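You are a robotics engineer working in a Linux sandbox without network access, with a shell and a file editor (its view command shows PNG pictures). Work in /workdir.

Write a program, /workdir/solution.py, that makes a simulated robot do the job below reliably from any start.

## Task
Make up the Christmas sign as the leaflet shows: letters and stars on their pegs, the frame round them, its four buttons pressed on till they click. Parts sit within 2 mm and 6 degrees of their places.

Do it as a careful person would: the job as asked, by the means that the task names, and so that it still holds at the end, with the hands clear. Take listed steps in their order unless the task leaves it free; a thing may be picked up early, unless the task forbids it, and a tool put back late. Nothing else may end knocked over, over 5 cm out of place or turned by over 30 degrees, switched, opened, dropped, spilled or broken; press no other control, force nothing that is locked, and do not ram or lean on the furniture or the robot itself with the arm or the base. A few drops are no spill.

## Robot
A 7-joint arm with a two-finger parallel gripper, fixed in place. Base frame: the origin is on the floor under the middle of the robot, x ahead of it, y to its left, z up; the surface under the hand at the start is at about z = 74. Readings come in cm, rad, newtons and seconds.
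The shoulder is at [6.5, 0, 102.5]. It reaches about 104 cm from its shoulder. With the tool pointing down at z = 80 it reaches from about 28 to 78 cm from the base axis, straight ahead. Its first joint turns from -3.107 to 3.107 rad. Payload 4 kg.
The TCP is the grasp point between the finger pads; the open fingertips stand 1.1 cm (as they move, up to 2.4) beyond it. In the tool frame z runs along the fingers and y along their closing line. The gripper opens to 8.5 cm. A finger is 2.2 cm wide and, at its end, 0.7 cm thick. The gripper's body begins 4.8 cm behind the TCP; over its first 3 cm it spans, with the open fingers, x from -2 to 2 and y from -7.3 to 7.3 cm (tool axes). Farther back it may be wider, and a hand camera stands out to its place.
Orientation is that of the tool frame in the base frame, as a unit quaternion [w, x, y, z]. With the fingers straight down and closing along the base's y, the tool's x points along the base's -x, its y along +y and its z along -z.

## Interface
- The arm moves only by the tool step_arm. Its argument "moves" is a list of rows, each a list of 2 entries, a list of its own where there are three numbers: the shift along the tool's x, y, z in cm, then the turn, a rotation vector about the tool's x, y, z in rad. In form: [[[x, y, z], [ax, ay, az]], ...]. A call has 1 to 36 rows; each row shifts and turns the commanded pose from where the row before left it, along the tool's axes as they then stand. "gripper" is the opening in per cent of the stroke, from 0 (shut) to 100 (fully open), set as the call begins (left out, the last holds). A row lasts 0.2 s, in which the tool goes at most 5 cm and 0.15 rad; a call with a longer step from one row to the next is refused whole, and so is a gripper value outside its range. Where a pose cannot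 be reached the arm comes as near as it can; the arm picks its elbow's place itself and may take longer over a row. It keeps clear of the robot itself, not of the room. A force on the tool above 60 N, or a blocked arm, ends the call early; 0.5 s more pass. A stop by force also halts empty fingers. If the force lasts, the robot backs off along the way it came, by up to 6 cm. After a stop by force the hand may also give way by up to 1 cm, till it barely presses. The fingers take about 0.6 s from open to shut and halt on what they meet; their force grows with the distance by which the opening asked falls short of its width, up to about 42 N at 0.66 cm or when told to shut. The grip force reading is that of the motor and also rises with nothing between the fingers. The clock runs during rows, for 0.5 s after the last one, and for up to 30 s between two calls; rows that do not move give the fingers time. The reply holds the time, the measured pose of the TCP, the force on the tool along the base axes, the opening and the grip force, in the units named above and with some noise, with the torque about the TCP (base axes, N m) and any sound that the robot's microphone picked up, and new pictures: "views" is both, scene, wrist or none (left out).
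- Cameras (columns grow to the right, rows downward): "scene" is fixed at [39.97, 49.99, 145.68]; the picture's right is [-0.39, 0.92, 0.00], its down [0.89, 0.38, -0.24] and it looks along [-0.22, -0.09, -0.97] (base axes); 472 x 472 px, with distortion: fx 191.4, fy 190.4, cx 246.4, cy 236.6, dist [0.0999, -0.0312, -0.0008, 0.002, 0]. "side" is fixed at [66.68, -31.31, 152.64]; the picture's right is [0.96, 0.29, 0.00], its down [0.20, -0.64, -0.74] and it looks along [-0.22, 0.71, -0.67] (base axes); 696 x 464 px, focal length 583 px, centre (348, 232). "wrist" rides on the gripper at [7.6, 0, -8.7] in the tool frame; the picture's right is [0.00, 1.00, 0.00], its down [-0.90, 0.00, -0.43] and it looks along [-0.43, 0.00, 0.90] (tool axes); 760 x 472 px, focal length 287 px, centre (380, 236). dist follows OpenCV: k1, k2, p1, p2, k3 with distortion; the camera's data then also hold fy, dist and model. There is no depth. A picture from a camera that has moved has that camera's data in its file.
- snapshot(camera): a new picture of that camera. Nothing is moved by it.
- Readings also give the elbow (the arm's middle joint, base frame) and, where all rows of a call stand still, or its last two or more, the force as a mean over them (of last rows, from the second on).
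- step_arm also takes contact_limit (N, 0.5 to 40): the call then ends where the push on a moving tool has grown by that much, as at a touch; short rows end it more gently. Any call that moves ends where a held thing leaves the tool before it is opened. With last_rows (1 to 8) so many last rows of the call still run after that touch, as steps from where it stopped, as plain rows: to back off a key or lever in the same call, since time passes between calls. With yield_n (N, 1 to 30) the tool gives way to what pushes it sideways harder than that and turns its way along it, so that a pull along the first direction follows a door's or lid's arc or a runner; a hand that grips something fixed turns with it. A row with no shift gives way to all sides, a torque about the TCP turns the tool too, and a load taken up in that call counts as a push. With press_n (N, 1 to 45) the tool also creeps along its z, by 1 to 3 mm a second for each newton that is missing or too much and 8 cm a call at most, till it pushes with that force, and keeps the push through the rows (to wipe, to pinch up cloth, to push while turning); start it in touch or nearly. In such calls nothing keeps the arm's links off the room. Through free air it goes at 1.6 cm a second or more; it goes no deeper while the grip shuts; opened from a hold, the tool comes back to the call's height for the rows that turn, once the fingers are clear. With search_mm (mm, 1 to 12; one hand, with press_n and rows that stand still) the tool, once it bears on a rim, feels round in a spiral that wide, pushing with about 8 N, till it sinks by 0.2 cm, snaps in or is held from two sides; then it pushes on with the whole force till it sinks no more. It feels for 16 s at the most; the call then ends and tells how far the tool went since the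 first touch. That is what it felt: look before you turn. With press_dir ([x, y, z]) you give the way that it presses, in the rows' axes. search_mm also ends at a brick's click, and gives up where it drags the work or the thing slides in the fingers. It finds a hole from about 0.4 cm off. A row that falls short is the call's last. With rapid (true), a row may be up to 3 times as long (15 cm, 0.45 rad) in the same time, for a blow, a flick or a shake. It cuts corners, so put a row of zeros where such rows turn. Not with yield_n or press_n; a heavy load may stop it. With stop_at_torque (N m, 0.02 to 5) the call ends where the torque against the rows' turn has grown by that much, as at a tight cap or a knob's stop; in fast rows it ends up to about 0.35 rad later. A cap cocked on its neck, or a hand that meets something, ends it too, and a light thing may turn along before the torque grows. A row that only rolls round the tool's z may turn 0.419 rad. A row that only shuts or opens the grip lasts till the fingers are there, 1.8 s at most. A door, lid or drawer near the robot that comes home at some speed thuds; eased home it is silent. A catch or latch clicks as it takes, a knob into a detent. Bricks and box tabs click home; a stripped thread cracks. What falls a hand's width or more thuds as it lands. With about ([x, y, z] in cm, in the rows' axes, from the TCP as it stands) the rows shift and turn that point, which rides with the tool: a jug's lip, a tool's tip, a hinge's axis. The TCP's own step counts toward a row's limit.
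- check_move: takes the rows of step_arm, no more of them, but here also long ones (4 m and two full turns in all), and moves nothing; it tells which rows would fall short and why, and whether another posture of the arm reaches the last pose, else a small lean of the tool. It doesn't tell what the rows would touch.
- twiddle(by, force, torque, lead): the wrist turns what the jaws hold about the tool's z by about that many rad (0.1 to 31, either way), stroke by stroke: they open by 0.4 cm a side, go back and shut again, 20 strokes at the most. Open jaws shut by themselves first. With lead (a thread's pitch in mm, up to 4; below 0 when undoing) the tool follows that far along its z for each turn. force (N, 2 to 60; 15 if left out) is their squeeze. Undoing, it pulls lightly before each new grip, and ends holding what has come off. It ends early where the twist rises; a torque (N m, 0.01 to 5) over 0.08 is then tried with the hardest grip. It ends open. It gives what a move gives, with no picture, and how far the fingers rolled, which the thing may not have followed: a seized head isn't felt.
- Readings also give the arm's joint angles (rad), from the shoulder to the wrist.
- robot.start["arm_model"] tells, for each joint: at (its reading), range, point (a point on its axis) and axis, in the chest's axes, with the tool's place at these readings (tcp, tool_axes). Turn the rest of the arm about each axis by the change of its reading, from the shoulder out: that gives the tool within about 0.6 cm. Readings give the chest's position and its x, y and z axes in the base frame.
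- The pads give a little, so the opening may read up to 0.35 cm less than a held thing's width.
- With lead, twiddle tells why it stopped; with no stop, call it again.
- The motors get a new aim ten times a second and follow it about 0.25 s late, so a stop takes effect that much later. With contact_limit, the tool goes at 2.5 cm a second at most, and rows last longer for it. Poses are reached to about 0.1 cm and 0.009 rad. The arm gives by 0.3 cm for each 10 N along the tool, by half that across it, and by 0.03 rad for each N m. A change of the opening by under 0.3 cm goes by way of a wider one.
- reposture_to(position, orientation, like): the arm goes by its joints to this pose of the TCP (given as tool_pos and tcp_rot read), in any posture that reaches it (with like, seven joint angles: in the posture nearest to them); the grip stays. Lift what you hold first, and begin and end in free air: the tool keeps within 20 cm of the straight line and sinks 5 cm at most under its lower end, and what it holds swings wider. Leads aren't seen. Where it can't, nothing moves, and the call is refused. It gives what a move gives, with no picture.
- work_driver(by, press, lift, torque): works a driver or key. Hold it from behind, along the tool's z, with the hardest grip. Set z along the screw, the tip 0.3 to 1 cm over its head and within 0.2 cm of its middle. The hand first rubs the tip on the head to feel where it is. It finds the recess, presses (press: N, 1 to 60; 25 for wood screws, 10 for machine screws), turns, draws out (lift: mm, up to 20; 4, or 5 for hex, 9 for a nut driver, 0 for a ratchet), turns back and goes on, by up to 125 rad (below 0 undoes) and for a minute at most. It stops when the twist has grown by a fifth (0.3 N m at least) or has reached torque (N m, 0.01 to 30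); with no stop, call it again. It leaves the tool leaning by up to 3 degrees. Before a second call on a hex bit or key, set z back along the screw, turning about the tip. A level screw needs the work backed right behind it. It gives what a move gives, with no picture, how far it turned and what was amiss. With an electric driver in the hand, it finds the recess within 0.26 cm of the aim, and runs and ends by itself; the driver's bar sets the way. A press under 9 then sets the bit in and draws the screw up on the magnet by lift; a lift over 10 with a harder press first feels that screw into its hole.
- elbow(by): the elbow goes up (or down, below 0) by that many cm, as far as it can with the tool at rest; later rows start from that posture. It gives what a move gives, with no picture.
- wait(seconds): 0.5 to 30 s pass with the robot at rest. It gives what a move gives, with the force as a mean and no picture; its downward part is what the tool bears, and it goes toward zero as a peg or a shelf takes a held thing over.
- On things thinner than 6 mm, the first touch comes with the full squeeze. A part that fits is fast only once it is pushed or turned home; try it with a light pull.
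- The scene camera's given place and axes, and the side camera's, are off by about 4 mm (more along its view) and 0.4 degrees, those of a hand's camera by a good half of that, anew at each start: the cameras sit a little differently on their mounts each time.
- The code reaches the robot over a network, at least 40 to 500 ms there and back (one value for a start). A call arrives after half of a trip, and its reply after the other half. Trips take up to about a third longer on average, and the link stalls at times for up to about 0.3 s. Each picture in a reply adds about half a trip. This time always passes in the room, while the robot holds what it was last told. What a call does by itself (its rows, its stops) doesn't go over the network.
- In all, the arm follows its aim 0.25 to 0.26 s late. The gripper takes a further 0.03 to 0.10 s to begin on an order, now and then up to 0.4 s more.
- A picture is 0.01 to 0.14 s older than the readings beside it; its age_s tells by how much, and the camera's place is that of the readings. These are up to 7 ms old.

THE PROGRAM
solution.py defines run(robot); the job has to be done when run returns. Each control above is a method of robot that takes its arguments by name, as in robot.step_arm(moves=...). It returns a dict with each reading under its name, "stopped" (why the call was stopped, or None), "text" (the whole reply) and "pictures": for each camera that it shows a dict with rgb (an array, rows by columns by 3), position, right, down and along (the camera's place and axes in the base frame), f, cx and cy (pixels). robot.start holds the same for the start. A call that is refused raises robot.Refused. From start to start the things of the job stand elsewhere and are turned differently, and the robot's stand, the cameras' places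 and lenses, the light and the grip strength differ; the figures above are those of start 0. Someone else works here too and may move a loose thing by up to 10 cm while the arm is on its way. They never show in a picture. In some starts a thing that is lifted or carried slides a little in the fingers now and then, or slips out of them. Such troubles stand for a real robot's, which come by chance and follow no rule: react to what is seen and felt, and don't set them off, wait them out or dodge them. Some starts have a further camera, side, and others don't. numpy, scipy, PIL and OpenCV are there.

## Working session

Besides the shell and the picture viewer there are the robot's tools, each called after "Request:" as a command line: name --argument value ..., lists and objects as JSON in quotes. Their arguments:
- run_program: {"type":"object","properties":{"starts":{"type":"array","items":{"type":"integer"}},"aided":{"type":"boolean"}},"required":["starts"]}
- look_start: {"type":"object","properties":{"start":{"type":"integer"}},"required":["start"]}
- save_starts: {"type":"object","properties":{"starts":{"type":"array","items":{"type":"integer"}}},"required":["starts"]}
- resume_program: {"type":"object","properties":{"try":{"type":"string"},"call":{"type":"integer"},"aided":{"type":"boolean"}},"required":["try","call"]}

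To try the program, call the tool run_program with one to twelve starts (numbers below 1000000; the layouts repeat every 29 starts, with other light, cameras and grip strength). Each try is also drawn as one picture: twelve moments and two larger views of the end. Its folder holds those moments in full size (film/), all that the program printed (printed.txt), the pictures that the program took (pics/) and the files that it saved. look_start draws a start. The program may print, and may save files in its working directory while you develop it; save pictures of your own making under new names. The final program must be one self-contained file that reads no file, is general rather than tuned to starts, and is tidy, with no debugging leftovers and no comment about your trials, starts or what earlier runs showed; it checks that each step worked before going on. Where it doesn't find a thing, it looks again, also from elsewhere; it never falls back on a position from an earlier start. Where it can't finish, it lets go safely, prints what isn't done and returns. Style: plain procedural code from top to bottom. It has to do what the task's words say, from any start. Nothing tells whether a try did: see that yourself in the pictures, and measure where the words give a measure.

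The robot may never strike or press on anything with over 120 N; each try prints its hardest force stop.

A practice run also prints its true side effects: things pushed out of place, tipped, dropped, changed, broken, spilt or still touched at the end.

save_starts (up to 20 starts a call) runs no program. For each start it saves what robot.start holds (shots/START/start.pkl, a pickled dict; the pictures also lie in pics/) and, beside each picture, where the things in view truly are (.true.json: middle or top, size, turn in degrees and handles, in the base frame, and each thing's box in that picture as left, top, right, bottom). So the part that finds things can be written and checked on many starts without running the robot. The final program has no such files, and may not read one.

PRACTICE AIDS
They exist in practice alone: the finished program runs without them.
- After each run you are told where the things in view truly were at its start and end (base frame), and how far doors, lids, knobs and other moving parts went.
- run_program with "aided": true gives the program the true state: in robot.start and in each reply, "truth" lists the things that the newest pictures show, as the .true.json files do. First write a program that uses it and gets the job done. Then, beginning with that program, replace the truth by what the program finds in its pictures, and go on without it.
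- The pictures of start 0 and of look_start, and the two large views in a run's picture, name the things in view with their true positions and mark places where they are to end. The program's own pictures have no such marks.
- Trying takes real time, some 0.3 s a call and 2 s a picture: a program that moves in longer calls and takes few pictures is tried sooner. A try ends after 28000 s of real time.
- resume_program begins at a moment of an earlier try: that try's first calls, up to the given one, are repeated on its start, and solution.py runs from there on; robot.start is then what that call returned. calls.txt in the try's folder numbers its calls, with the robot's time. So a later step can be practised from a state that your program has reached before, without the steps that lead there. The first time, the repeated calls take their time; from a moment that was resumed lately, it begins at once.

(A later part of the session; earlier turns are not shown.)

```bash
cd /workdir && dev/log.sh 013_start19 013_start4 013_start6 013_start8 013_start9 013_start11 013_start17 013_start18
```

```text
== 013_start19
   leg 2 [-0.73  0.   -1.4   1.8   0.39  1.51  2.46] 0.1 [ 33.6   6.9 109.3]
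   leg 3 [-0.34  0.18 -0.95  1.67  0.33  1.41  1.56] 0.0 [ 40.4  10.5 107.1]
   leg 4 [-0.05  0.24 -0.47  1.56  0.16  1.25  0.78] 0.0 [ 47.8  12.7 106.4]
   leg 5 [0.25 0.3  0.   1.45 0.   1.1  0.  ] 0.0 [ 56.6  13.  107.4]
brown short strip t 453.6 cost 0.2 grip [0.  0.  2.7] [ 0. -0.  0.] [ 1.3  0.8  0.1  1.4 -
   pregrasp 168 0.35 [0.569 0.057]
brown short strip: the part isn't where it was
   found 171 False [17.73 52.28 74.03] 0.0 1.0
brown short strip t 466.7 cost 0.2 grip [0.  0.  2.7] [ 0. -0.  0.] [ 0.3  0.8 -1.1  1.6  
   poke 187 [-0.08 -0.04  0.37] [-3.1 -3.   8.5] [-0.12  0.29  0.01]
   stop 188 stopped in row 4: the force on the tool changed by as much as was asked; the commanded pos False [-1.  -0.3  1.9]
   far end at last 8.96 [-4.  -4.6 18.1]
   insert False [0.02 0.06 0.52] [-4.  -4.6 18.1] [-0.06  0.13 -0.01] 1.79
brown short strip: the part didn't go down on its pegs
   resync 190 0.29 0.016
   far end at last 2.51 [-0.2 -0.8  6.7]
   insert True [0.15 0.11 0.26] [-0.2 -0.8  6.7] [-0.15  0.17 -0.03] 1.79
   verify 202 0.89 [0.13 0.01 0.39] [0.035 0.016 0.002]
   way 203 3 0 0.08
red button t 578.7 cost 0.4 grip [0.  0.  2.8] [ 1.18 -0.    0.  ] [ 1.2  1.   0.1  1.  -0
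   heard 229 pop
   click 'snappopsnap' [-0.1 -1.   2.8]
   heard 236 pop
red button: the button didn't click
   way 238 3 0 0.59
   found 239 False [49.84 40.49 76.89] 0.08 0.9
red button t 636.1 cost 1.7 grip [0.  0.  2.8] [ 1.18 -0.    0.  ] [ 1.6  0.8  0.9  1.7 -0
   poke 250 [-0.03  0.05  0.49] [-1.1 -1.2  9.6] [-0.05  0.03 -0.01]
red button: the part missed its pegs
   poke 254 [0.01 0.06 0.48] [-2.  -2.5  7.9] [-0.07  0.04 -0.01]
red button: the part missed its pegs
   poke 259 [0.09 0.03 0.5 ] [-1.8 -2.7  6.7] [-0.04  0.02  0.  ]
red button: the part missed its pegs
   way 261 1 0 0.45
   in hand 263 0.55 [0.02 0.01 0.  ] [0.    0.    0.002] | free 0.88 [ 0.14  0.26 -0.06] [ 0.33  -0.145 -0.025]
   in hand 267 0.35 [-0.02 -0.02 -0.  ] [-0.     0.     0.001] | free 0.65 [-0.07 -0.16  0.36] [-0.344  0.132  0.01 ]
   way 268 1 0 0.82
   in hand 270 0.48 [0.02 0.05 0.  ] [ 0.    -0.     0.001] | free 0.75 [-0.05 -0.09 -0.22] [-0.281  0.111  0.002]
   poke 279 [-0.01 -0.    0.44] [ 1.8  2.6 19.3] [ 0.31  0.04 -0.06]
red button: the part missed its pegs
   way 281 3 0 3.64
   in hand 283 0.57 [ 0.05  0.11 -0.  ] [ 0.001 -0.    -0.002] | free 0.95 [0.1  0.27 0.43] [ 0.341 -0.124  0.025]
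   way 287 1 0 0.15
   poke 293 [0.05 0.08 0.49] [-0.4  0.2 16.1] [ 0.21 -0.07  0.02]
red button: the part missed its pegs
   poke 300 [0.1  0.08 0.52] [-1.2 -2.4  8.6] [ 0.1  -0.02  0.04]
red button: the part missed its pegs
   put down 301 0.7 [ 3.8 54.4 76.7] [0.87 0.56 0.  ]
   way 301 3 0 4.16
   way 307 3 0 0.91
   found 308 1.6 [ 3.26 53.99 74.03] 0.0 0.8
red button t 885.2 cost 2.7 grip [0.6 0.  2.9] [ 0.  -0.3  0. ] [ 1.6  0.7  0.6  1.9 -1.1 
   pregrasp 310 0.46 [0.116 0.082]
red button: the part isn't where it was
   way 313 3 0 1.07
   found 314 1.6 [ 3.25 53.97 74.03] 0.0 0.9
red button t 930.8 cost 2.7 grip [0.6 0.  2.9] [ 0.  -0.3  0. ] [ 1.8  0.6 -0.3  1.9  1.  
   pregrasp 315 0.35 [0.128 0.134]
red button: the part isn't where it was
   way 319 3 0 1.08
   found 320 1.6 [ 3.26 53.98 74.03] 0.0 0.84
red button t 985.3 cost 2.7 grip [0.6 0.  2.9] [ 0.  -0.3  0. ] [ 1.8  0.6 -0.4  1.9  1.  
   pregrasp 321 0.46 [0.112 0.071]
red button: the part isn't where it was
   way 325 3 0 1.07
   found 326 1.6 [ 3.25 53.98 74.03] 0.0 0.89
red button t 1038.2 cost 2.7 grip [0.6 0.  2.9] [ 0.  -0.3  0. ] [ 1.8  0.6 -0.4  1.9  1. 
   pregrasp 327 0.35 [0.127 0.172]
red button: the part isn't where it was
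   way 331 3 0 1.07
   found 332 1.6 [ 3.39 53.89 74.03] 0.0 0.83
red button t 1091.1 cost 2.8 grip [0.  0.  2.8] [ 1.18 -0.    0.  ] [ 1.8  0.6 -0.4  1.9  
   in hand 340 0.18 [-0.   -0.06 -0.  ] [-0.  0. -0.] | free 0.68 [-0.26 -0.56 -0.87] [-0.261  0.107  0.033]
   in hand 342 0.35 [-0.07 -0.22 -0.  ] [-0.001  0.    -0.003] | free 0.82 [-0.29 -0.79  0.49] [-0.3    0.13   0.016]
   put down 342 21.6 [52.9 24.7 75.3] [0.79 1.53 0.86]
   stop 345 stopped in row 2: the force on the tool changed by as much as was asked; the commanded pos False [-0.4  0.3  3.5]
   resync 347 0.6 0.009
   way 348 3 0 1.06
   found 349 1.6 [52.81 26.79 74.03] 0.0 0.98
red button t 1178.8 cost 3.0 grip [0.3 0.1 2.9] [ 0.39 -0.15  0.  ] [ 1.7  0.9  1.2  1.9 -
   pregrasp 351 0.82 [0.517 0.191]
   heard 356 pop
red button t 1225.6 cost 3.1 grip [0.6 0.  2.9] [ 0.  -0.3  0. ] [ 0.8  0.9 -0.1  1.3  0.3
   pregrasp 365 0.35 [0.181 0.136]
   put down 369 0.8 [14.  52.8 76.5] [0.24 0.9  0.  ]
   way 375 3 0 1.03
   found 376 1.6 [15.58 53.16 74.03] 0.0 0.98
red button t 1266.7 cost 3.1 grip [0.6 0.  2.9] [ 0.  -0.3  0. ] [ 0.3  0.9 -1.1  1.9  0.8
   put down 383 0.8 [52.6 24.9 76.5] [1.57 0.9  0.  ]
   way 384 1 0 2.31
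   way 391 3 0 1.06
   found 392 False [52.58 26.25 74.03] 0.0 1.0
red button t 1374.6 cost 5.6 grip [ 0.9 -0.   2.8] [3.14 0.7  0.  ] [ 1.   0.7 -0.3  1.6  0.2  0.9 -1.1]
   way 409 1 0 1.02
   unwind 410 True [0.998, 0.733, -0.222, 2.15, 0.737, -0.396, -0.108] [ 1.38 53.35 80.28  0.4   0.7   0.  ]
   leg 412 [-0.46  0.   -1.46  1.8   0.55  0.64  0.01] 0.2 [ 41.8  38.  116.5]
   leg 413 [ 0.37  0.2  -0.66  1.61  0.36  0.89 -0.06] 0.0 [ 41.1  39.5 110.8]
   leg 414 [1.   0.3  0.   1.45 0.   1.1  0.  ] 0.0 [ 34.2  44.  107.4]
   put down 419 0.6 [ 5.2 57.4 76.8] [ 1.28 -0.5  -0.  ]
   way 425 3 0 0.91
   found 426 False [ 4.86 56.31 74.03] 0.0 0.95
red button t 1429.9 cost 0.0 grip [0.  0.  2.8] [ 1.18 -0.    0.  ] [ 1.7  0.7  0.7  1.9 -
   final [np.float64(1.0), np.float64(1.0), np.float64(1.0), np.float64(1.0), np.float64(1.0), np.float64(1.0), np.float64(1.0), np.flo
The sign is made up.
== 013_start4
   leg 2 [ 0.38  0.   -0.35  1.8   0.09  1.45  2.4 ] 0.0 [ 28.   16.3 106.9]
   leg 3 [ 0.43  0.08 -0.28  1.71  0.07  1.36  1.8 ] 0.1 [ 33.   20.5 106.9]
   leg 4 [ 0.51  0.15 -0.19  1.62  0.05  1.27  1.2 ] 0.0 [ 37.8  24.4 107.1]
   leg 5 [ 0.58  0.23 -0.09  1.54  0.02  1.19  0.6 ] 0.0 [ 42.7  28.  107.2]
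   leg 6 [0.65 0.3  0.   1.45 0.   1.1  0.  ] 0.0 [ 47.6  31.7 107.5]
red O t 145.4 cost 0.9 grip [0.3 0.  2.5] [ 0.   -0.15  0.  ] [ 0.8  1.  -0.3  1.1  0.3  1
   poke 42 [-0.01  0.13  0.28] [-0.8 -0.8  3.9] [ 0.02 -0.01 -0.02]
red O: the part missed its pegs
   stop 47 stopped in row 5: the force on the tool changed by as much as was asked; the commanded pos False [ 0.5  0.4 -1.6]
   insert False [-0.06  0.06  0.79] [ 0.5  0.4 -1.6] [-0.03  0.01  0.01] 4.91
red O: the part didn't go down on its pegs
white H t 242.7 cost 0.8 grip [-1.4  0.   2.4] [ 0. -0.  0.] [ 0.5  1.  -0.3  1.1  0.3  1.
   pregrasp 79 0.48 [0.09  0.001]
   in hand 84 0.53 [-0.02  0.01 -0.  ] [ 0.    -0.003  0.004] | free 0.53 [-0.01  0.01  0.  ] [ 0.003 -0.007  0.003]
yellow star t 300.8 cost 0.6 grip [-1.1  0.4  2.6] [-0.31  0.24  0.  ] [ 0.6  0.8 -0.3  1.
   pregrasp 104 0.61 [0.092 0.002]
   verify 115 0.48 [-0.11 -0.15 -0.34] [-0.054  0.007 -0.007]
   way 116 3 0 0.66
yellow star t 333.1 cost 1.1 grip [-0.8 -1.1  2.7] [0.94 0.48 0.  ] [ 0.1  0.7 -0.7  1.8  
   way 123 8 0 3.62
brown short strip t 462.3 cost 0.5 grip [ 0.2 -0.   2.8] [3.14 0.12 0.  ] [ 1.1  0.9  0.1 
   insert True [0.14 0.07 0.32] [-1.4 -0.6  5.4] [-0.22  0.37  0.07] 1.78
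red button t 594.8 cost 0.3 grip [0.  0.  2.8] [ 0. -0.  0.] [ 1.2  0.7  0.2  1.5 -0.1  0.
   final [np.float64(1.0), np.float64(1.0), np.float64(1.0), np.float64(1.0), np.float64(1.0), np.float64(1.0), np.float64(1.0), np.flo
The sign is made up.
== 013_start6
white O t 263.5 cost 1.5 grip [0.3 0.  2.5] [ 0.   -0.15  0.  ] [ 0.6  0.8 -0.3  1.5  0.2 
   poke 88 [0.13 0.03 0.29] [-1.2 -0.9  5.4] [-0.07 -0.05  0.  ]
white O: the part missed its pegs
red button t 586.5 cost 2.1 grip [0.  0.  2.8] [ 1.57 -0.    0.  ] [ 1.1  0.7  0.2  1.6 -0
   final [np.float64(1.0), np.float64(1.0), np.float64(1.0), np.float64(1.0), np.float64(1.0), np.float64(1.0), np.float64(1.0), np.flo
The sign is made up.
== 013_start8
yellow star t 319.2 cost 0.8 grip [-0.8 -1.1  2.7] [0.94 0.36 0.  ] [ 0.6  0.8 -0.3  1.5  
   pregrasp 95 0.48 [0.071 0.005]
yellow star t 346.9 cost 1.7 grip [0.  0.  2.6] [0.31 0.7  0.  ] [ 1.6  0.8  0.5  1.7 -0. 
   way 105 20 0 10.15
   way 111 6 0 2.17
brown short strip t 467.7 cost 0.4 grip [0.  0.  2.7] [ 0. -0.  0.] [ 0.9  0.8 -0.4  1.6  
   poke 167 [-0.06 -0.01  0.03] [-0.9 -1.6  3.8] [ 0.1  -0.24  0.  ]
red button t 657.0 cost 0.9 grip [0.4 0.4 3. ] [ 0.79 -0.3   0.  ] [ 1.3  0.7  0.2  1.6 -0
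   final [np.float64(1.0), np.float64(1.0), np.float64(1.0), np.float64(1.0), np.float64(1.0), np.float64(1.0), np.float64(1.0), np.flo
The sign is made up.
== 013_start9
   leg 2 [ 0.03  0.   -0.59  1.8   0.15  1.44  2.52] 0.0 [ 31.4  12.3 107. ]
   leg 3 [ 0.13  0.09 -0.45  1.7   0.12  1.35  1.89] 0.0 [ 36.9  15.6 107.1]
   leg 4 [ 0.24  0.16 -0.3   1.62  0.08  1.27  1.26] 0.0 [ 42.   18.6 107.1]
   leg 5 [ 0.36  0.23 -0.15  1.53  0.04  1.18  0.63] 0.0 [ 47.2  21.3 107.2]
   leg 6 [0.47 0.3  0.   1.45 0.   1.1  0.  ] 0.0 [ 52.5  23.8 107.5]
green H t 182.0 cost 1.6 grip [-2.   0.   2.6] [0.   0.48 0.  ] [ 0.8  1.   0.4  1.1 -0.3 
   way 48 5 0 3.93
   way 53 5 0 11.57
red button t 586.9 cost 0.3 grip [-0.2 -0.1  2.9] [0.39 0.12 0.  ] [ 0.9  0.7  0.2  1.6 -0
   final [np.float64(1.0), np.float64(1.0), np.float64(1.0), np.float64(1.0), np.float64(1.0), np.float64(1.0), np.float64(1.0), np.flo
The sign is made up.
== 013_start11
   leg 2 [-0.61  0.   -1.13  1.8   0.37  1.48  2.62] 0.1 [ 34.6   3.6 108.8]
   leg 3 [-0.39  0.12 -0.85  1.69  0.31  1.4   1.94] 0.0 [ 40.3   5.7 107.9]
   leg 4 [-0.21  0.18 -0.57  1.61  0.21  1.3   1.29] 0.0 [ 45.5   7.2 107.2]
   leg 5 [-0.03  0.24 -0.28  1.53  0.1   1.2   0.64] 0.0 [ 51.4   8.  107. ]
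   leg 6 [0.15 0.3  0.   1.45 0.   1.1  0.  ] 0.0 [ 57.6   8.  107.5]
green H t 189.2 cost 2.4 grip [-2.1  0.   2.6] [0.  0.6 0. ] [ 0.8  0.9  0.4  1.2 -0.3  1.
   way 48 5 0 6.01
   way 53 15 0 17.33
red button t 606.5 cost 0.1 grip [0.  0.  2.8] [ 0. -0.  0.] [ 0.9  0.6  0.2  1.8 -0.2  0.
   final [np.float64(1.0), np.float64(1.0), np.float64(1.0), np.float64(1.0), np.float64(1.0), np.float64(1.0), np.float64(1.0), np.flo
The sign is made up.
== 013_start17
   leg 2 [ 0.28  0.   -0.42  1.8   0.18  1.53  2.47] 0.0 [ 28.7  11.8 107.6]
   leg 3 [ 0.31  0.08 -0.35  1.7   0.14  1.42  1.86] 0.1 [ 34.3  16.  107.2]
   leg 4 [ 0.38  0.15 -0.23  1.62  0.09  1.31  1.24] 0.0 [ 39.7  19.8 107. ]
   leg 5 [ 0.45  0.23 -0.12  1.53  0.05  1.21  0.62] 0.1 [ 45.3  23.3 107.1]
   leg 6 [0.53 0.3  0.   1.45 0.   1.1  0.  ] 0.0 [ 51.2  26.3 107.5]
red H t 119.4 cost 0.5 grip [1.4 0.  2.4] [ 0. -0.  0.] [ 1.1  0.5 -0.   1.2  0.   1.1 -0.
   pregrasp 22 0.21 [0.042 0.017]
red H: the part isn't where it was
   way 25 3 0 0.87
   found 26 False [60.37 13.36 74.03] 0.0 1.0
white H t 266.4 cost 0.6 grip [-1.4  0.   2.4] [ 0. -0.  0.] [ 0.8  1.   0.6  1.2 -0.5  1.
   in hand 79 0.53 [ 0.01  0.   -0.01] [ 0.    -0.001  0.006] | free 0.53 [ 0.01  0.   -0.02] [ 0.003 -0.002  0.005]
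brown long strip t 430.8 cost 0.8 grip [-5.8  0.   2.7] [ 3.14 -0.    0.  ] [ 0.7  1.1  0.
   far end at last 1.86 [-0.1 -0.5  2.1]
red button t 642.0 cost 0.2 grip [0.  0.  2.8] [ 1.57 -0.    0.  ] [ 0.9  0.6 -0.1  1.7  0
   final [np.float64(1.0), np.float64(1.0), np.float64(1.0), np.float64(1.0), np.float64(1.0), np.float64(1.0), np.float64(1.0), np.flo
The sign is made up.
== 013_start18
yellow star t 325.1 cost 0.1 grip [0.  0.3 2.5] [-0. -0.  0.] [ 0.8  0.8 -0.2  1.6  0.2  0
   poke 110 [0.01 0.12 0.31] [ 0.2 -0.5  4.2] [-0.05  0.03 -0.02]
yellow star: the part missed its pegs
yellow star t 361.8 cost 0.4 grip [-0.4 -0.1  2.6] [-0.63  0.12  0.  ] [ 1.2  0.8  0.3  1.
   pregrasp 118 0.7 [0.084 0.005]
brown long strip t 438.0 cost 2.5 grip [6.3 0.  2.8] [0.   0.12 0.  ] [ 0.9  1.   0.5  1. 
   verify 160 0.89 [-0.1  -0.1  -0.34] [ 0.039  0.019 -0.   ]
   way 161 4 0 0.63
brown short strip t 528.0 cost 0.4 grip [0.  0.  2.7] [ 3.14 -0.    0.  ] [ 0.9  0.9 -0.4 
   far end at last 1.76 [1.6 0.4 1.4]
red button t 681.9 cost 0.2 grip [0.  0.  2.8] [ 1.57 -0.    0.  ] [ 1.3  0.7  0.2  1.6 -0
   final [np.float64(1.0), np.float64(1.0), np.float64(1.0), np.float64(1.0), np.float64(1.0), np.float64(1.0), np.float64(1.0), np.flo
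The sign is made up.
```

View /workdir/runs/013_start14/film.png

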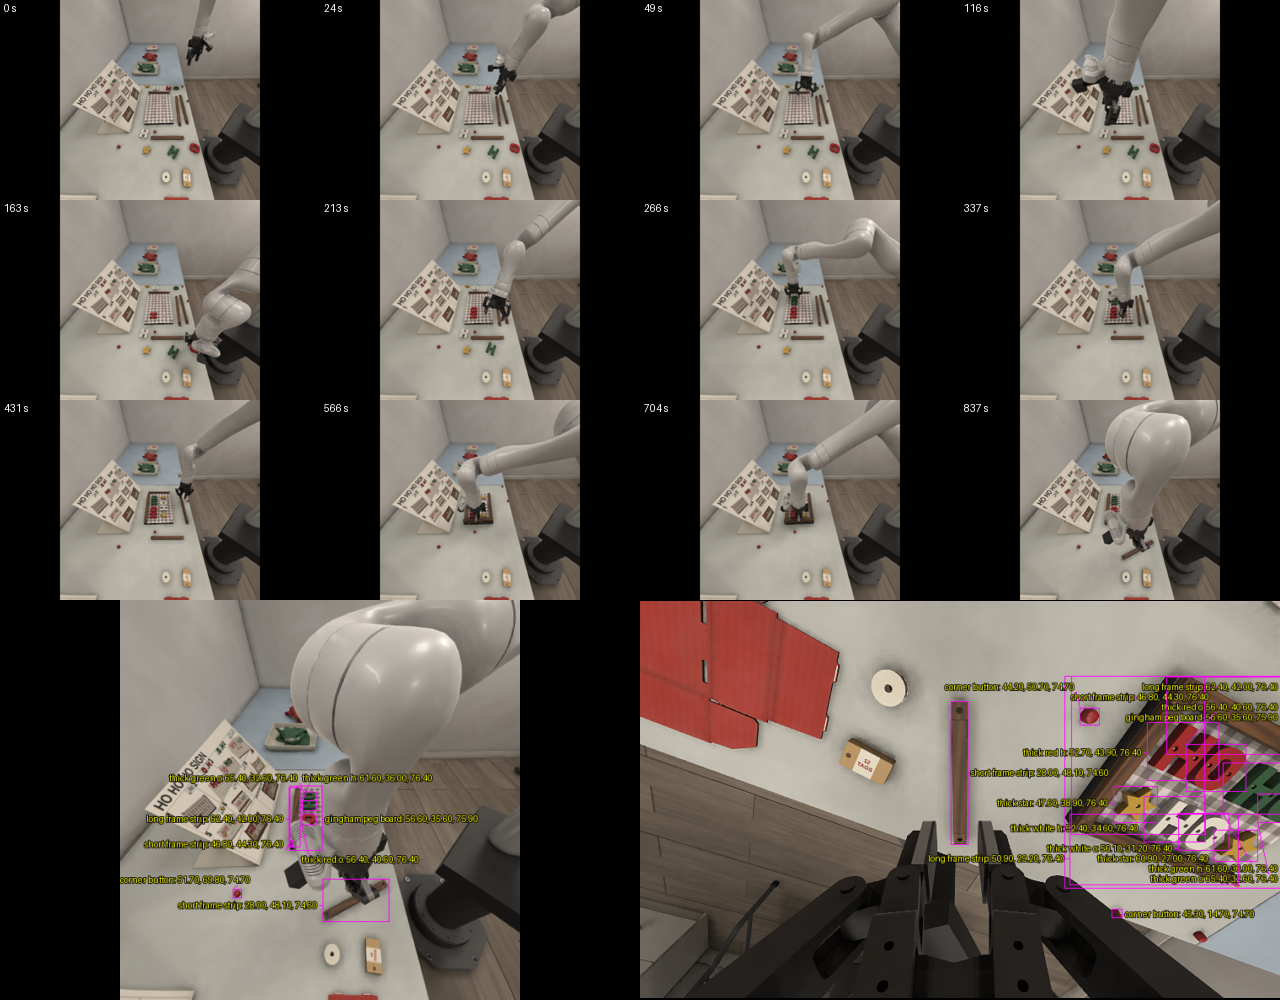

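```bash
cd /workdir && cat dev/calls.py dev/show.py dev/lib.py; grep -n -A28 'short strip t 456' runs/013_start14/dbg.txt | cut -c1-150; python3 dev/calls.py 013_start14 165 177
```

```text
from lib import *
d=sys.argv[1]; L=load(d)
for i in range(int(sys.argv[2]),min(int(sys.argv[3])+1,len(L))):
    r=L[i]; n,kw=r['call']; m=np.array(kw.get('moves',np.zeros((0,2,3))))
    print(i,r['t'],n[:4],len(m),m[:,0].sum(0).round(2),{k:(round(v,1) if isinstance(v,float) else v) for k,v in kw.items() if k not in('moves','views','press_dir','position','orientation','like')},'->',r['tool_pos'],np.array(tool_angles(tool_of(r))),'F',r['contact_force'],r['opening'],r.get('heard',''),(r['stopped'] or '')[:int(sys.argv[4]) if len(sys.argv)>4 else 40],'PIC' if 'wrist' in r else '')
from lib import *
d=sys.argv[1]; L=load(d); D=pickle.load(open(f'/workdir/runs/{d}/dev.pkl','rb')); ims=[]; ids=[int(a) for a in sys.argv[2].split(',')]
mount=D['job']['mount']
crop=[int(a) for a in sys.argv[3].split(',')] if len(sys.argv)>3 else [0,760,0,472]
sc=float(sys.argv[4]) if len(sys.argv)>4 else 0.66
for i in ids:
    v=view_of(L[i],mount); im=cv2.resize(v.rgb.astype(np.uint8),None,fx=sc,fy=sc,interpolation=cv2.INTER_CUBIC if sc>1 else cv2.INTER_AREA)
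    for n,kind,pose,_ in D.get('fits',[]):
        if n==i:
            e=seen_edges((SHAPES[kind] if isinstance(kind,str) else kind),'red',carry(inverse(pose),v.camera[:3,3]))[0]
            for u in (project(v,carry(pose,e))+0.5)*sc: cv2.circle(im,(int(u[0]),int(u[1])),0,(0,255,255),-1)
    ims.append(im[int(crop[2]*sc):int(crop[3]*sc),int(crop[0]*sc):int(crop[1]*sc)])
sheet(ims,max(1,min(len(ims),1540//ims[0].shape[1])),labels=ids)
import glob, pickle, time, sys
DEV={'n':0}
for _f in sorted(glob.glob('/workdir/src/*.py')): exec(compile(open(_f).read(),_f,'exec'))
np.set_printoptions(precision=3,suppress=True,linewidth=200)
def load(d):
    L=pickle.load(open(f'/workdir/runs/{d}/log.pkl','rb'))
    return L
def tool_of(r):
    w,x,y,z=r['tcp_rot']; return pose_of(r['tool_pos'],Rotation.from_quat([x,y,z,w]).as_rotvec())
def rgb(r): return cv2.imdecode(r['wrist']['png'],1)
def view_of(r,mount=None):
    p=dict(r['wrist']); p['rgb']=rgb(r)
    return make_view(p,tool_of(r),nominal_mount() if mount is None else mount,r['opening'])
def sheet(ims,cols,path='/tmp/a.png',scale=1.0,labels=None):
    ims=[cv2.resize(np.ascontiguousarray(i[...,::-1]),None,fx=scale,fy=scale,interpolation=cv2.INTER_AREA if scale<1 else cv2.INTER_CUBIC) for i in ims]
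    if labels is not None:
        for i,l in zip(ims,labels): cv2.putText(i,str(l),(4,20),0,0.7,(0,255,255),2)
    while len(ims)%cols: ims.append(ims[0]*0)
    cv2.imwrite(path,np.vstack([np.hstack(ims[i:i+cols]) for i in range(0,len(ims),cols)]))
157:brown short strip t 456.6 cost 0.3 grip [0.  0.  2.7] [ 0. -0.  0.] [ 0.7  0.8  0.3  1.4 -0.3  1.  -1. ]
158-   pregrasp 160 1.0 [0.064 0.001]
159-   settle 0.09 0.1
160-   grip 1.79 1.8 40.6 [-0.1 -0.2  0.2] [0.046 0.006]
161-   in hand 165 0.79 [ 0.02 -0.01 -0.02] [-0.    -0.    -0.002] | free 0.79 [ 0.03 -0.01 -0.1 ] [-0.001 -0.007 -0.002]
162-   board fit 127 127 marks 6 6
163-   board off [ 0.025 -0.043  0.004] [0.0002 0.0002 0.0006]
164-   in hand 166 0.79 [ 0.    0.   -0.01] [-0.    -0.001  0.001] | free 0.77 [ 0.01  0.   -0.1 ] [-0.    -0.011  0.   ]
165-   board fit 108 108 marks 5 5
166-   board off [ 0.006 -0.016  0.012] [ 0.0001  0.0001 -0.0007]
167-   settle 0.015 -0.06
168-   poke 168 [-0.02 -0.02  0.03] [ 0.  -0.2 -0.4] [-0.03 -0.01  0.02]
169-   far end -0.12 0.2
170-   poke 170 [0.01 0.03 0.01] [-0.2 -1.  -0.2] [-0.02  0.   -0.06]
171-   ledge [ 0.6  0.4 -0.1] 0.36
172-   poke 173 [-0.    0.01  0.22] [-1.6 -0.7  2.3] [-0.2   0.11 -0.03]
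173-   far end at last 1.78 [-2.3 -0.   7.3]
174-   insert True [0.11 0.12 0.3 ] [-2.3 -0.   7.3] [-0.32  0.22 -0.2 ] 1.79
175-   resync 175 0.6 0.012
176-   verify 176 0.88 [ 0.1  -0.02  0.36] [-0.027  0.025  0.001]
177-   elbow [0.279, 0.56, -0.253, 1.609, -0.377, 0.831, 1.375] (np.float64(0.2285060072614185), np.float64(0.005791205131717849))
178-   board fit 178 202 marks 10 10
179-   board fit 149 185 marks 10 10
180-   verify 179 0.8 [0.01 0.02 0.26] [0.029 0.029 0.002]
181-brown short strip: the part doesn't sit in its place
182-   elbow [1.52, 0.564, 0.485, 1.641, 0.202, 0.782, -1.22] (np.float64(0.23073304679064244), np.float64(0.006649032585793959))
183-   board fit 147 183 marks 10 10
184-   board fit 160 183 marks 10 10
185-   found 182 False [47.11 44.88 75.95] 0.05 0.74
165 472.1 step 13 [ 4.89  9.89 -3.12] {} -> [46.96, 44.76, 82.13] [ 0.83 -0.   -0.  ] F [0.5, -0.5, 0.0] 1.79   PIC
166 474.8 step 4 [0.   0.03 1.32] {} -> [46.92, 44.71, 80.87] [ 0.838 -0.     0.   ] F [-0.5, 0.1, -0.4] 1.79   PIC
167 477.2 step 3 [0.25 0.13 0.21] {'contact_limit': 8} -> [47.18, 44.83, 80.61] [ 0.832 -0.054  0.002] F [0.1, -0.6, -0.7] 1.79   
168 478.5 step 3 [ 0.02 -0.01  0.69] {} -> [47.14, 44.8, 79.95] [ 0.832 -0.054  0.002] F [-0.2, -0.4, -0.4] 1.79   
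169 479.8 step 3 [ 0.04 -0.05  0.19] {} -> [47.09, 44.86, 79.77] [ 0.83  -0.054  0.002] F [0.1, -1.2, -0.3] 1.79   
170 481.1 step 3 [-0.04  0.05  0.41] {} -> [47.08, 44.82, 79.36] [ 0.832 -0.026  0.001] F [-0.1, -0.7, 1.2] 1.79   
171 482.5 step 4 [-0.11  0.01  0.41] {'contact_limit': 12} -> [47.04, 44.78, 78.97] [ 0.832 -0.034  0.002] F [1.4, 0.7, 0.0] 1.79   
172 483.8 step 3 [0.19 0.02 0.03] {} -> [47.14, 44.87, 78.92] [ 0.832 -0.037  0.001] F [-0.3, -0.3, -1.3] 1.79   
173 485.1 step 3 [-0.    0.    0.28] {} -> [47.16, 44.85, 78.83] [ 0.827 -0.013 -0.001] F [-1.5, -1.2, 3.2] 1.79   
174 486.6 step 4 [-0.16  0.01  0.44] {'contact_limit': 10} -> [47.15, 44.85, 78.72] [ 0.832 -0.013  0.001] F [-2.8, 0.8, 7.9] 1.79   
175 488.5 step 3 [0. 0. 0.] {'gripper': 29.3} -> [47.16, 44.85, 78.73] [ 0.832 -0.013  0.001] F [0.6, -0.3, 0.0] 2.49   
176 490.2 step 5 [-0. -0. -3.] {} -> [47.08, 44.58, 81.23] [ 0.832 -0.004 -0.   ] F [-0.6, 0.8, -0.5] 2.49   PIC
177 494.2 step 15 [ -6.3    5.   -13.57] {'gripper': 100.0} -> [48.4, 34.09, 93.17] [1.622 0.451 0.006] F [0.0, 0.2, -0.3] 8.53   PIC
```

```bash
cd /workdir && python3 - <<'P'
import glob,re
for f in sorted(glob.glob('runs/00[89]_*/dbg.txt')+glob.glob('runs/013_*/dbg.txt')):
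    L=open(f).read().split('\n')
    for k,l in enumerate(L):
        if l.startswith('   ledge'):
            s=[x.strip() for x in L[k:k+7] if x.split() and x.split()[0] in('ledge','poke','insert','verify')]
            s=' | '.join(re.sub(r'\s+',' ',x) for x in s)
            s=re.sub(r'(poke \d+ \[.*?\] \[.*?\]) \[.*?\]',r'\1',s); s=re.sub(r'(insert \w+ \[.*?\] \[.*?\]) \[.*?\] [\d.]+',r'\1',s)
            print(f[5:-8].replace('_start','/'),s[:200])
P
```

```text
009/1 ledge [-0.7 -1.2 -0.1] 0.28 | poke 189 [-0.01 0. -0.04] [0.1 1.6 0.1] | insert True [0.09 0.02 0.07] [-1.8 -1.4 2.3] | verify 192 0.85 [ 0.08 -0.07 0.08] [ 0.013 -0.011 -0.001]
009/1 ledge [1.4 0.4 0.3] 0.16 | poke 205 [ 0.07 -0.02 -0.02] [-1.5 0.2 -0.6] | insert True [0.06 0.07 0.01] [0.2 0.8 0.5] | verify 208 0.89 [0.07 0.02 0.06] [-0.001 -0.008 0.002]
009/12 ledge [0.1 1.8 0.3] 0.73 | poke 172 [0.03 0. 0.04] [-0.3 -0.4 -0.5] | insert True [0.04 0.04 0.02] [ 0.7 0.9 -0.2] | verify 175 0.89 [ 0.06 -0.01 0.07] [ 0.001 -0.008 -0.002]
009/12 ledge [-1. -1.4 -0.6] -0.45 | poke 189 [-0.05 -0.13 -0.05] [-1.1 1.6 0.2] | insert True [-0.04 -0.02 0. ] [-1.7 -0.8 1.9] | verify 192 0.9 [-0.04 0. 0.03] [ 0.002 -0.007 -0.005]
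009/13 ledge [-0.5 0.4 -0.4] -0.53 | poke 186 [0.04 0.09 0.27] [ 0.2 -1.7 2.2] | insert True [0.06 0.08 0.23] [ 2.2 -0.2 4.4] | verify 189 0.8 [0.17 0. 0.02] [-0.002 -0.005 -0.001]
009/13 ledge [-1.4 0.2 -0.6] -0.06 | poke 204 [-0.06 -0.16 -0.01] [ 1.9 -0.1 1.4] | insert True [-0.1 -0.06 0.02] [ 0.2 -2.8 4.2] | verify 207 0.86 [-0.12 0.03 0.03] [-0.003 -0.005 -0.004]
009/15 ledge [-0.1 -1.3 -0.2] -0.0 | poke 177 [ 0.01 -0.03 0.03] [ 0.5 0. -0.3] | insert True [ 0.02 -0.08 0.05] [-0.3 -0.6 -0.3] | verify 180 0.85 [ 0.13 0.01 -0.09] [-0.003 0.01 -0.001]
009/15 ledge [ 2. -0.2 0.3] 0.07 | poke 197 [-0.02 -0.08 0.04] [-1.9 -0.6 -0.7] | insert True [ 0.11 0.06 -0. ] [-1. -1.7 0.6] | verify 200 0.9 [-0.05 0.1 0.07] [-0.02 -0.006 0.002]
009/3 ledge [-0. 0. 1.7] 2.1 | poke 169 [0.05 0. 0.06] [-1.4 -1. -1.1] | insert True [0.07 0.06 0.1 ] [0.8 0.3 2.1] | verify 172 0.87 [ 0.11 -0. -0.13] [-0. 0.019 -0.003]
009/3 ledge [-0.5 -2. 0.3] 0.59 | poke 185 [-0.03 0.1 0.15] [0.8 1. 2.8] | insert False [-0.12 -0.03 -0.01] [-2.6 -0.8 6.2] | verify 188 0.88 [-0.08 0.08 0.03] [-0.018 -0.003 -0.009]
009/5 ledge [1.3 1. 0.3] 0.63 | poke 154 [0. 0.01 0.03] [-0.1 -0.4 -0.6] | insert True [0.05 0.06 0.03] [0.5 1. 0.2] | verify 157 0.82 [ 0.07 0.01 -0.08] [-0.003 0.011 0.001]
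009/5 ledge [-0.7 -1.5 0.2] 0.49 | poke 170 [-0.01 -0.05 -0.08] [0.5 0.6 0. ] | insert True [-0.05 -0.01 0.09] [-0.6 -0.6 -0.1] | verify 173 0.88 [-0.08 0.03 0.07] [-0.005 -0.007 -0. ]
009/7 ledge [-2.3 -0.7 0.6] 0.59 | poke 148 [-0.03 -0.04 0.04] [1.2 1.4 0.2] | insert True [-0.08 -0.07 -0.01] [ 0. -0.6 0.8] | verify 151 0.82 [-0.03 -0.02 -0.09] [0.003 0.009 0.004]
009/7 ledge [-1. -0.6 -0.7] 0.03 | poke 164 [-0.04 -0.11 -0.14] [2.1 0.9 0.6] | insert True [-0.04 -0.04 0.01] [ 0.2 -1.8 -0.1] | verify 167 0.87 [-0.02 0.01 0.02] [-0.001 -0.006 0.003]
013/11 ledge [ 0.7 1.1 -0.6] -0.66 | poke 169 [ 0.02 0.06 -0.01] [-0.5 -1.4 -0.8] | insert True [0.05 0.05 0.08] [ 0.7 1.2 -0.2] | verify 172 0.84 [ 0.04 -0.03 -0.07] [0.004 0.012 0. ]
013/11 ledge [ 1.2 0.7 -0.4] 0.58 | poke 187 [0.05 0.03 0.02] [-0.8 -0.8 -0.7] | insert True [0.06 0.05 0.07] [-0. 1.4 -0.2] | verify 190 0.88 [ 0.04 -0.03 0.05] [ 0.004 -0.004 0.001]
013/14 ledge [ 0.6 0.4 -0.1] 0.36 | poke 173 [-0. 0.01 0.22] [-1.6 -0.7 2.3] | insert True [0.11 0.12 0.3 ] [-2.3 -0. 7.3] | verify 176 0.88 [ 0.1 -0.02 0.36] [-0.027 0.025 0.001]
013/16 ledge [-1.4 -1.4 0. ] 0.14 | poke 234 [-0.1 -0.03 -0.11] [ 0.9 -0.1 -0. ] | insert True [-0.04 0.02 0.02] [-1.2 -0.9 0.1] | verify 237 0.87 [-0.06 -0. -0.06] [0.001 0.014 0.005]
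013/16 ledge [0.4 0.1 3.1] 3.57 | poke 254 [0.03 0.14 0.12] [-1.6 -1.6 1.7] | insert True [-0. 0.06 0.29] [-3.1 -1.3 5.9] | verify 257 0.86 [0.06 0.04 0.34] [-0.004 -0.04 0. ]
013/16 ledge [-0.2 -0.4 -0.6] -0.01 | poke 278 [-0.05 0.02 -0.06] [ 1.9 0.8 -0.3] | insert True [-0.05 -0. 0. ] [-0.8 -0.1 1.2] | verify 281 0.89 [-0.07 -0.01 0.06] [ 0.004 -0.006 -0.002]
013/17 ledge [-0.9 -0.9 -0.1] -0.37 | poke 165 [-0.13 -0.05 -0.02] [0.7 1. 0.2] | insert True [ 0.05 -0.01 0. ] [-1.2 -0.4 0.9] | verify 168 0.83 [ 0.04 -0.04 0.07] [ 0.004 -0.012 -0.004]
013/17 ledge [-0.2 1.9 0.4] 0.73 | poke 183 [0.05 0.03 0.13] [-0.4 -2. 0. ] | insert True [ 0.07 0.14 -0. ] [1.6 0.3 0.5] | verify 186 0.87 [0.08 0.04 0.04] [-0.007 -0.006 -0.001]
013/18 ledge [ 0.6 -0.5 -0.4] -0.25 | poke 179 [-0.13 -0.12 -0.16] [ 1.2 0.4 -0.6] | insert True [-0.05 -0. 0.11] [-1. -0.7 0.4] | verify 182 0.79 [-0.02 -0.01 0.04] [ 0.001 -0.003 0.001]
013/18 ledge [-0.5 0.9 -0.5] 0.01 | poke 196 [0.09 0.04 0.05] [-1. -1.4 0. ] | insert True [ 0.03 0.05 -0. ] [1.6 0.4 1.4] | verify 199 0.87 [0.01 0.02 0.08] [-0.002 -0.005 -0.004]
013/19 ledge [2.2 0.6 0.1] -0.09 | poke 164 [0.03 0.06 0.1 ] [-1. -1. 0.3] | insert True [ 0.09 -0.01 -0.01] [-0.4 1.5 0.5] | verify 167 0.75 [ 0.06 -0.06 0.05] [ 0.011 -0.011 -0. ]
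013/19 ledge [-0.3 -1.5 2.6] 2.42 | poke 187 [-0.08 -0.04 0.37] [-3.1 -3. 8.5] | insert False [0.02 0.06 0.52] [-4. -4.6 18.1]
013/19 ledge [ 1.1 0.3 -0.3] 0.04 | poke 199 [ 0.05 -0. 0.11] [-1.7 -0.1 2.8] | insert True [0.15 0.11 0.26] [-0.2 -0.8 6.7] | verify 202 0.89 [0.13 0.01 0.39] [0.035 0.016 0.002]
013/4 ledge [1.3 1.8 0.6] 0.75 | poke 176 [0.06 0.05 0.1 ] [-0.5 -0.5 -0.2] | insert True [0.09 0.05 0.09] [ 0.9 0.8 -0.8] | verify 179 0.83 [ 0.11 -0.06 0.02] [ 0.008 -0.008 -0.005]
013/4 ledge [-0.5 1.2 -0.1] 0.44 | poke 193 [ 0.01 -0.01 0.22] [-2.6 -1.1 0.8] | insert True [0.14 0.07 0.32] [-1.4 -0.6 5.4] | verify 196 0.88 [ 0.06 -0.02 0.04] [ 0.006 -0.007 0.006]
013/6 ledge [-0.1 -0.1 -0.4] -0.34 | poke 162 [-0.01 -0.03 0.05] [ 0.8 1.7 -0.2] | insert True [ 0. -0.08 0. ] [-0.8 -0.4 0.6] | verify 165 0.87 [-0.05 -0.06 0.07] [ 0.008 -0.01 0.001]
013/6 ledge [ 0.3 -0.2 -0.4] -0.16 | poke 182 [-0.02 -0.09 -0.08] [0.3 0.6 0.2] | insert True [ 0.01 -0.05 0.01] [-1.6 -0.8 1.8] | verify 185 0.9 [-0.01 -0.03 0.06] [ 0.008 -0.006 -0.005]
013/8 ledge [1.2 0.4 3.2] 3.34 | poke 167 [-0.06 -0.01 0.03] [-0.9 -1.6 3.8] | insert True [0.07 0.06 0.12] [0.7 0.8 3.2] | verify 170 0.87 [ 0.03 -0.01 0.05] [ 0.002 -0.006 -0.006]
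013/8 ledge [-1.6 -1.3 0.6] 0.64 | poke 184 [ 0.07 -0.01 -0.02] [-0.2 0.2 -0.1] | insert True [-0.09 -0. 0.03] [ 0.2 -0.4 0.1] | verify 187 0.87 [-0.04 0.04 0.04] [-0.01 -0.007 -0.004]
013/9 ledge [-1.6 -1.3 0.4] 0.73 | poke 177 [-0.09 -0.08 -0.06] [0.9 0.8 0.5] | insert True [-0.01 -0.09 -0.02] [-1.7 -0.8 1.1] | verify 180 0.8 [-0.08 -0.04 0.06] [ 0.004 -0.008 0.006]
013/9 ledge [ 0.9 -0.5 0.1] 0.12 | poke 195 [ 0.03 0.03 -0.06] [-1.2 -1.1 -0.3] | insert True [0.05 0.07 0.14] [ 0.5 0.1 -0.3] | verify 198 0.92 [0.08 0.01 0.05] [-0.003 -0.006 0.006]
```

```bash
cd /workdir && python3 dev/show.py 013_start14 176,178,179 230,560,60,400 1.5
```

```text
Traceback (most recent call last):
  File "/workdir/dev/show.py", line 7, in <module>
    v=view_of(L[i],mount); im=cv2.resize(v.rgb.astype(np.uint8),None,fx=sc,fy=sc,interpolation=cv2.INTER_CUBIC if sc>1 else cv2.INTER_AREA)
  File "/workdir/dev/lib.py", line 12, in view_of
    p=dict(r['wrist']); p['rgb']=rgb(r)
           ~^^^^^^^^^
KeyError: 'wrist'
```

View /tmp/a.png

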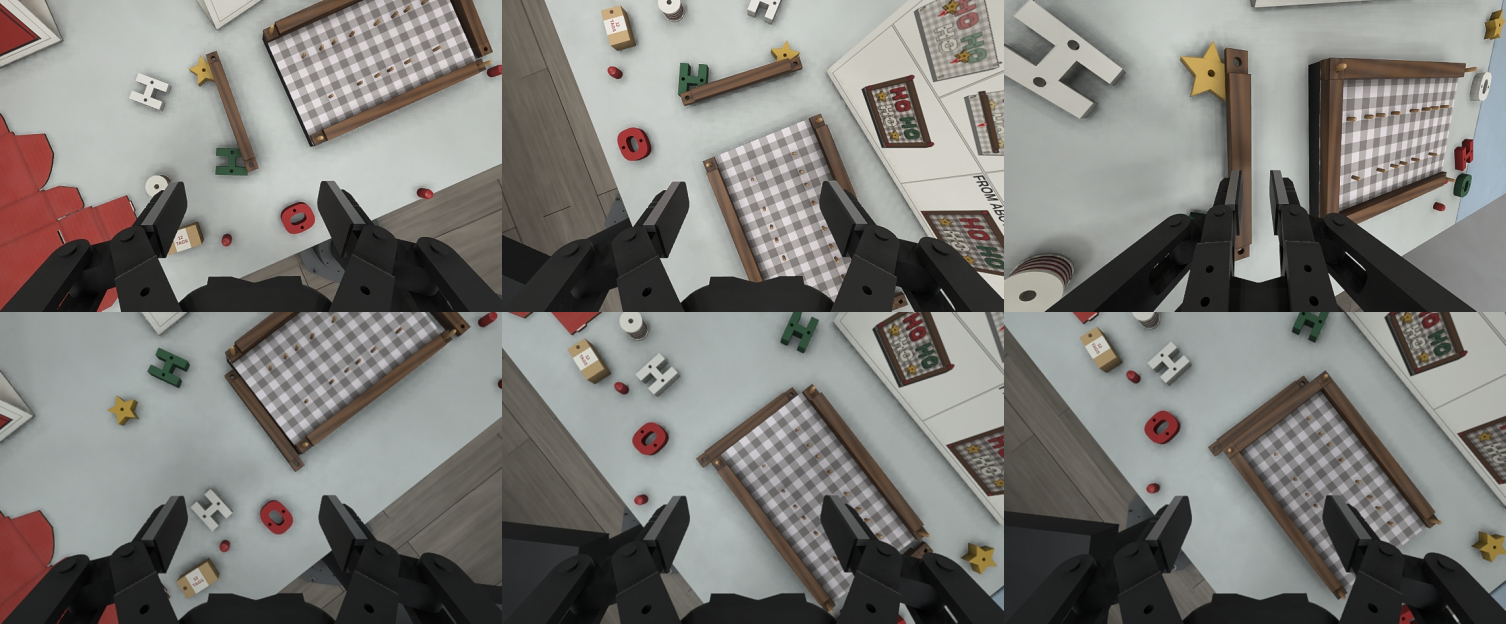

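```bash
cd /workdir && python3 dev/show.py 013_start14 176,179,182 200,560,40,400 1.4
```

```text
(no output)
```

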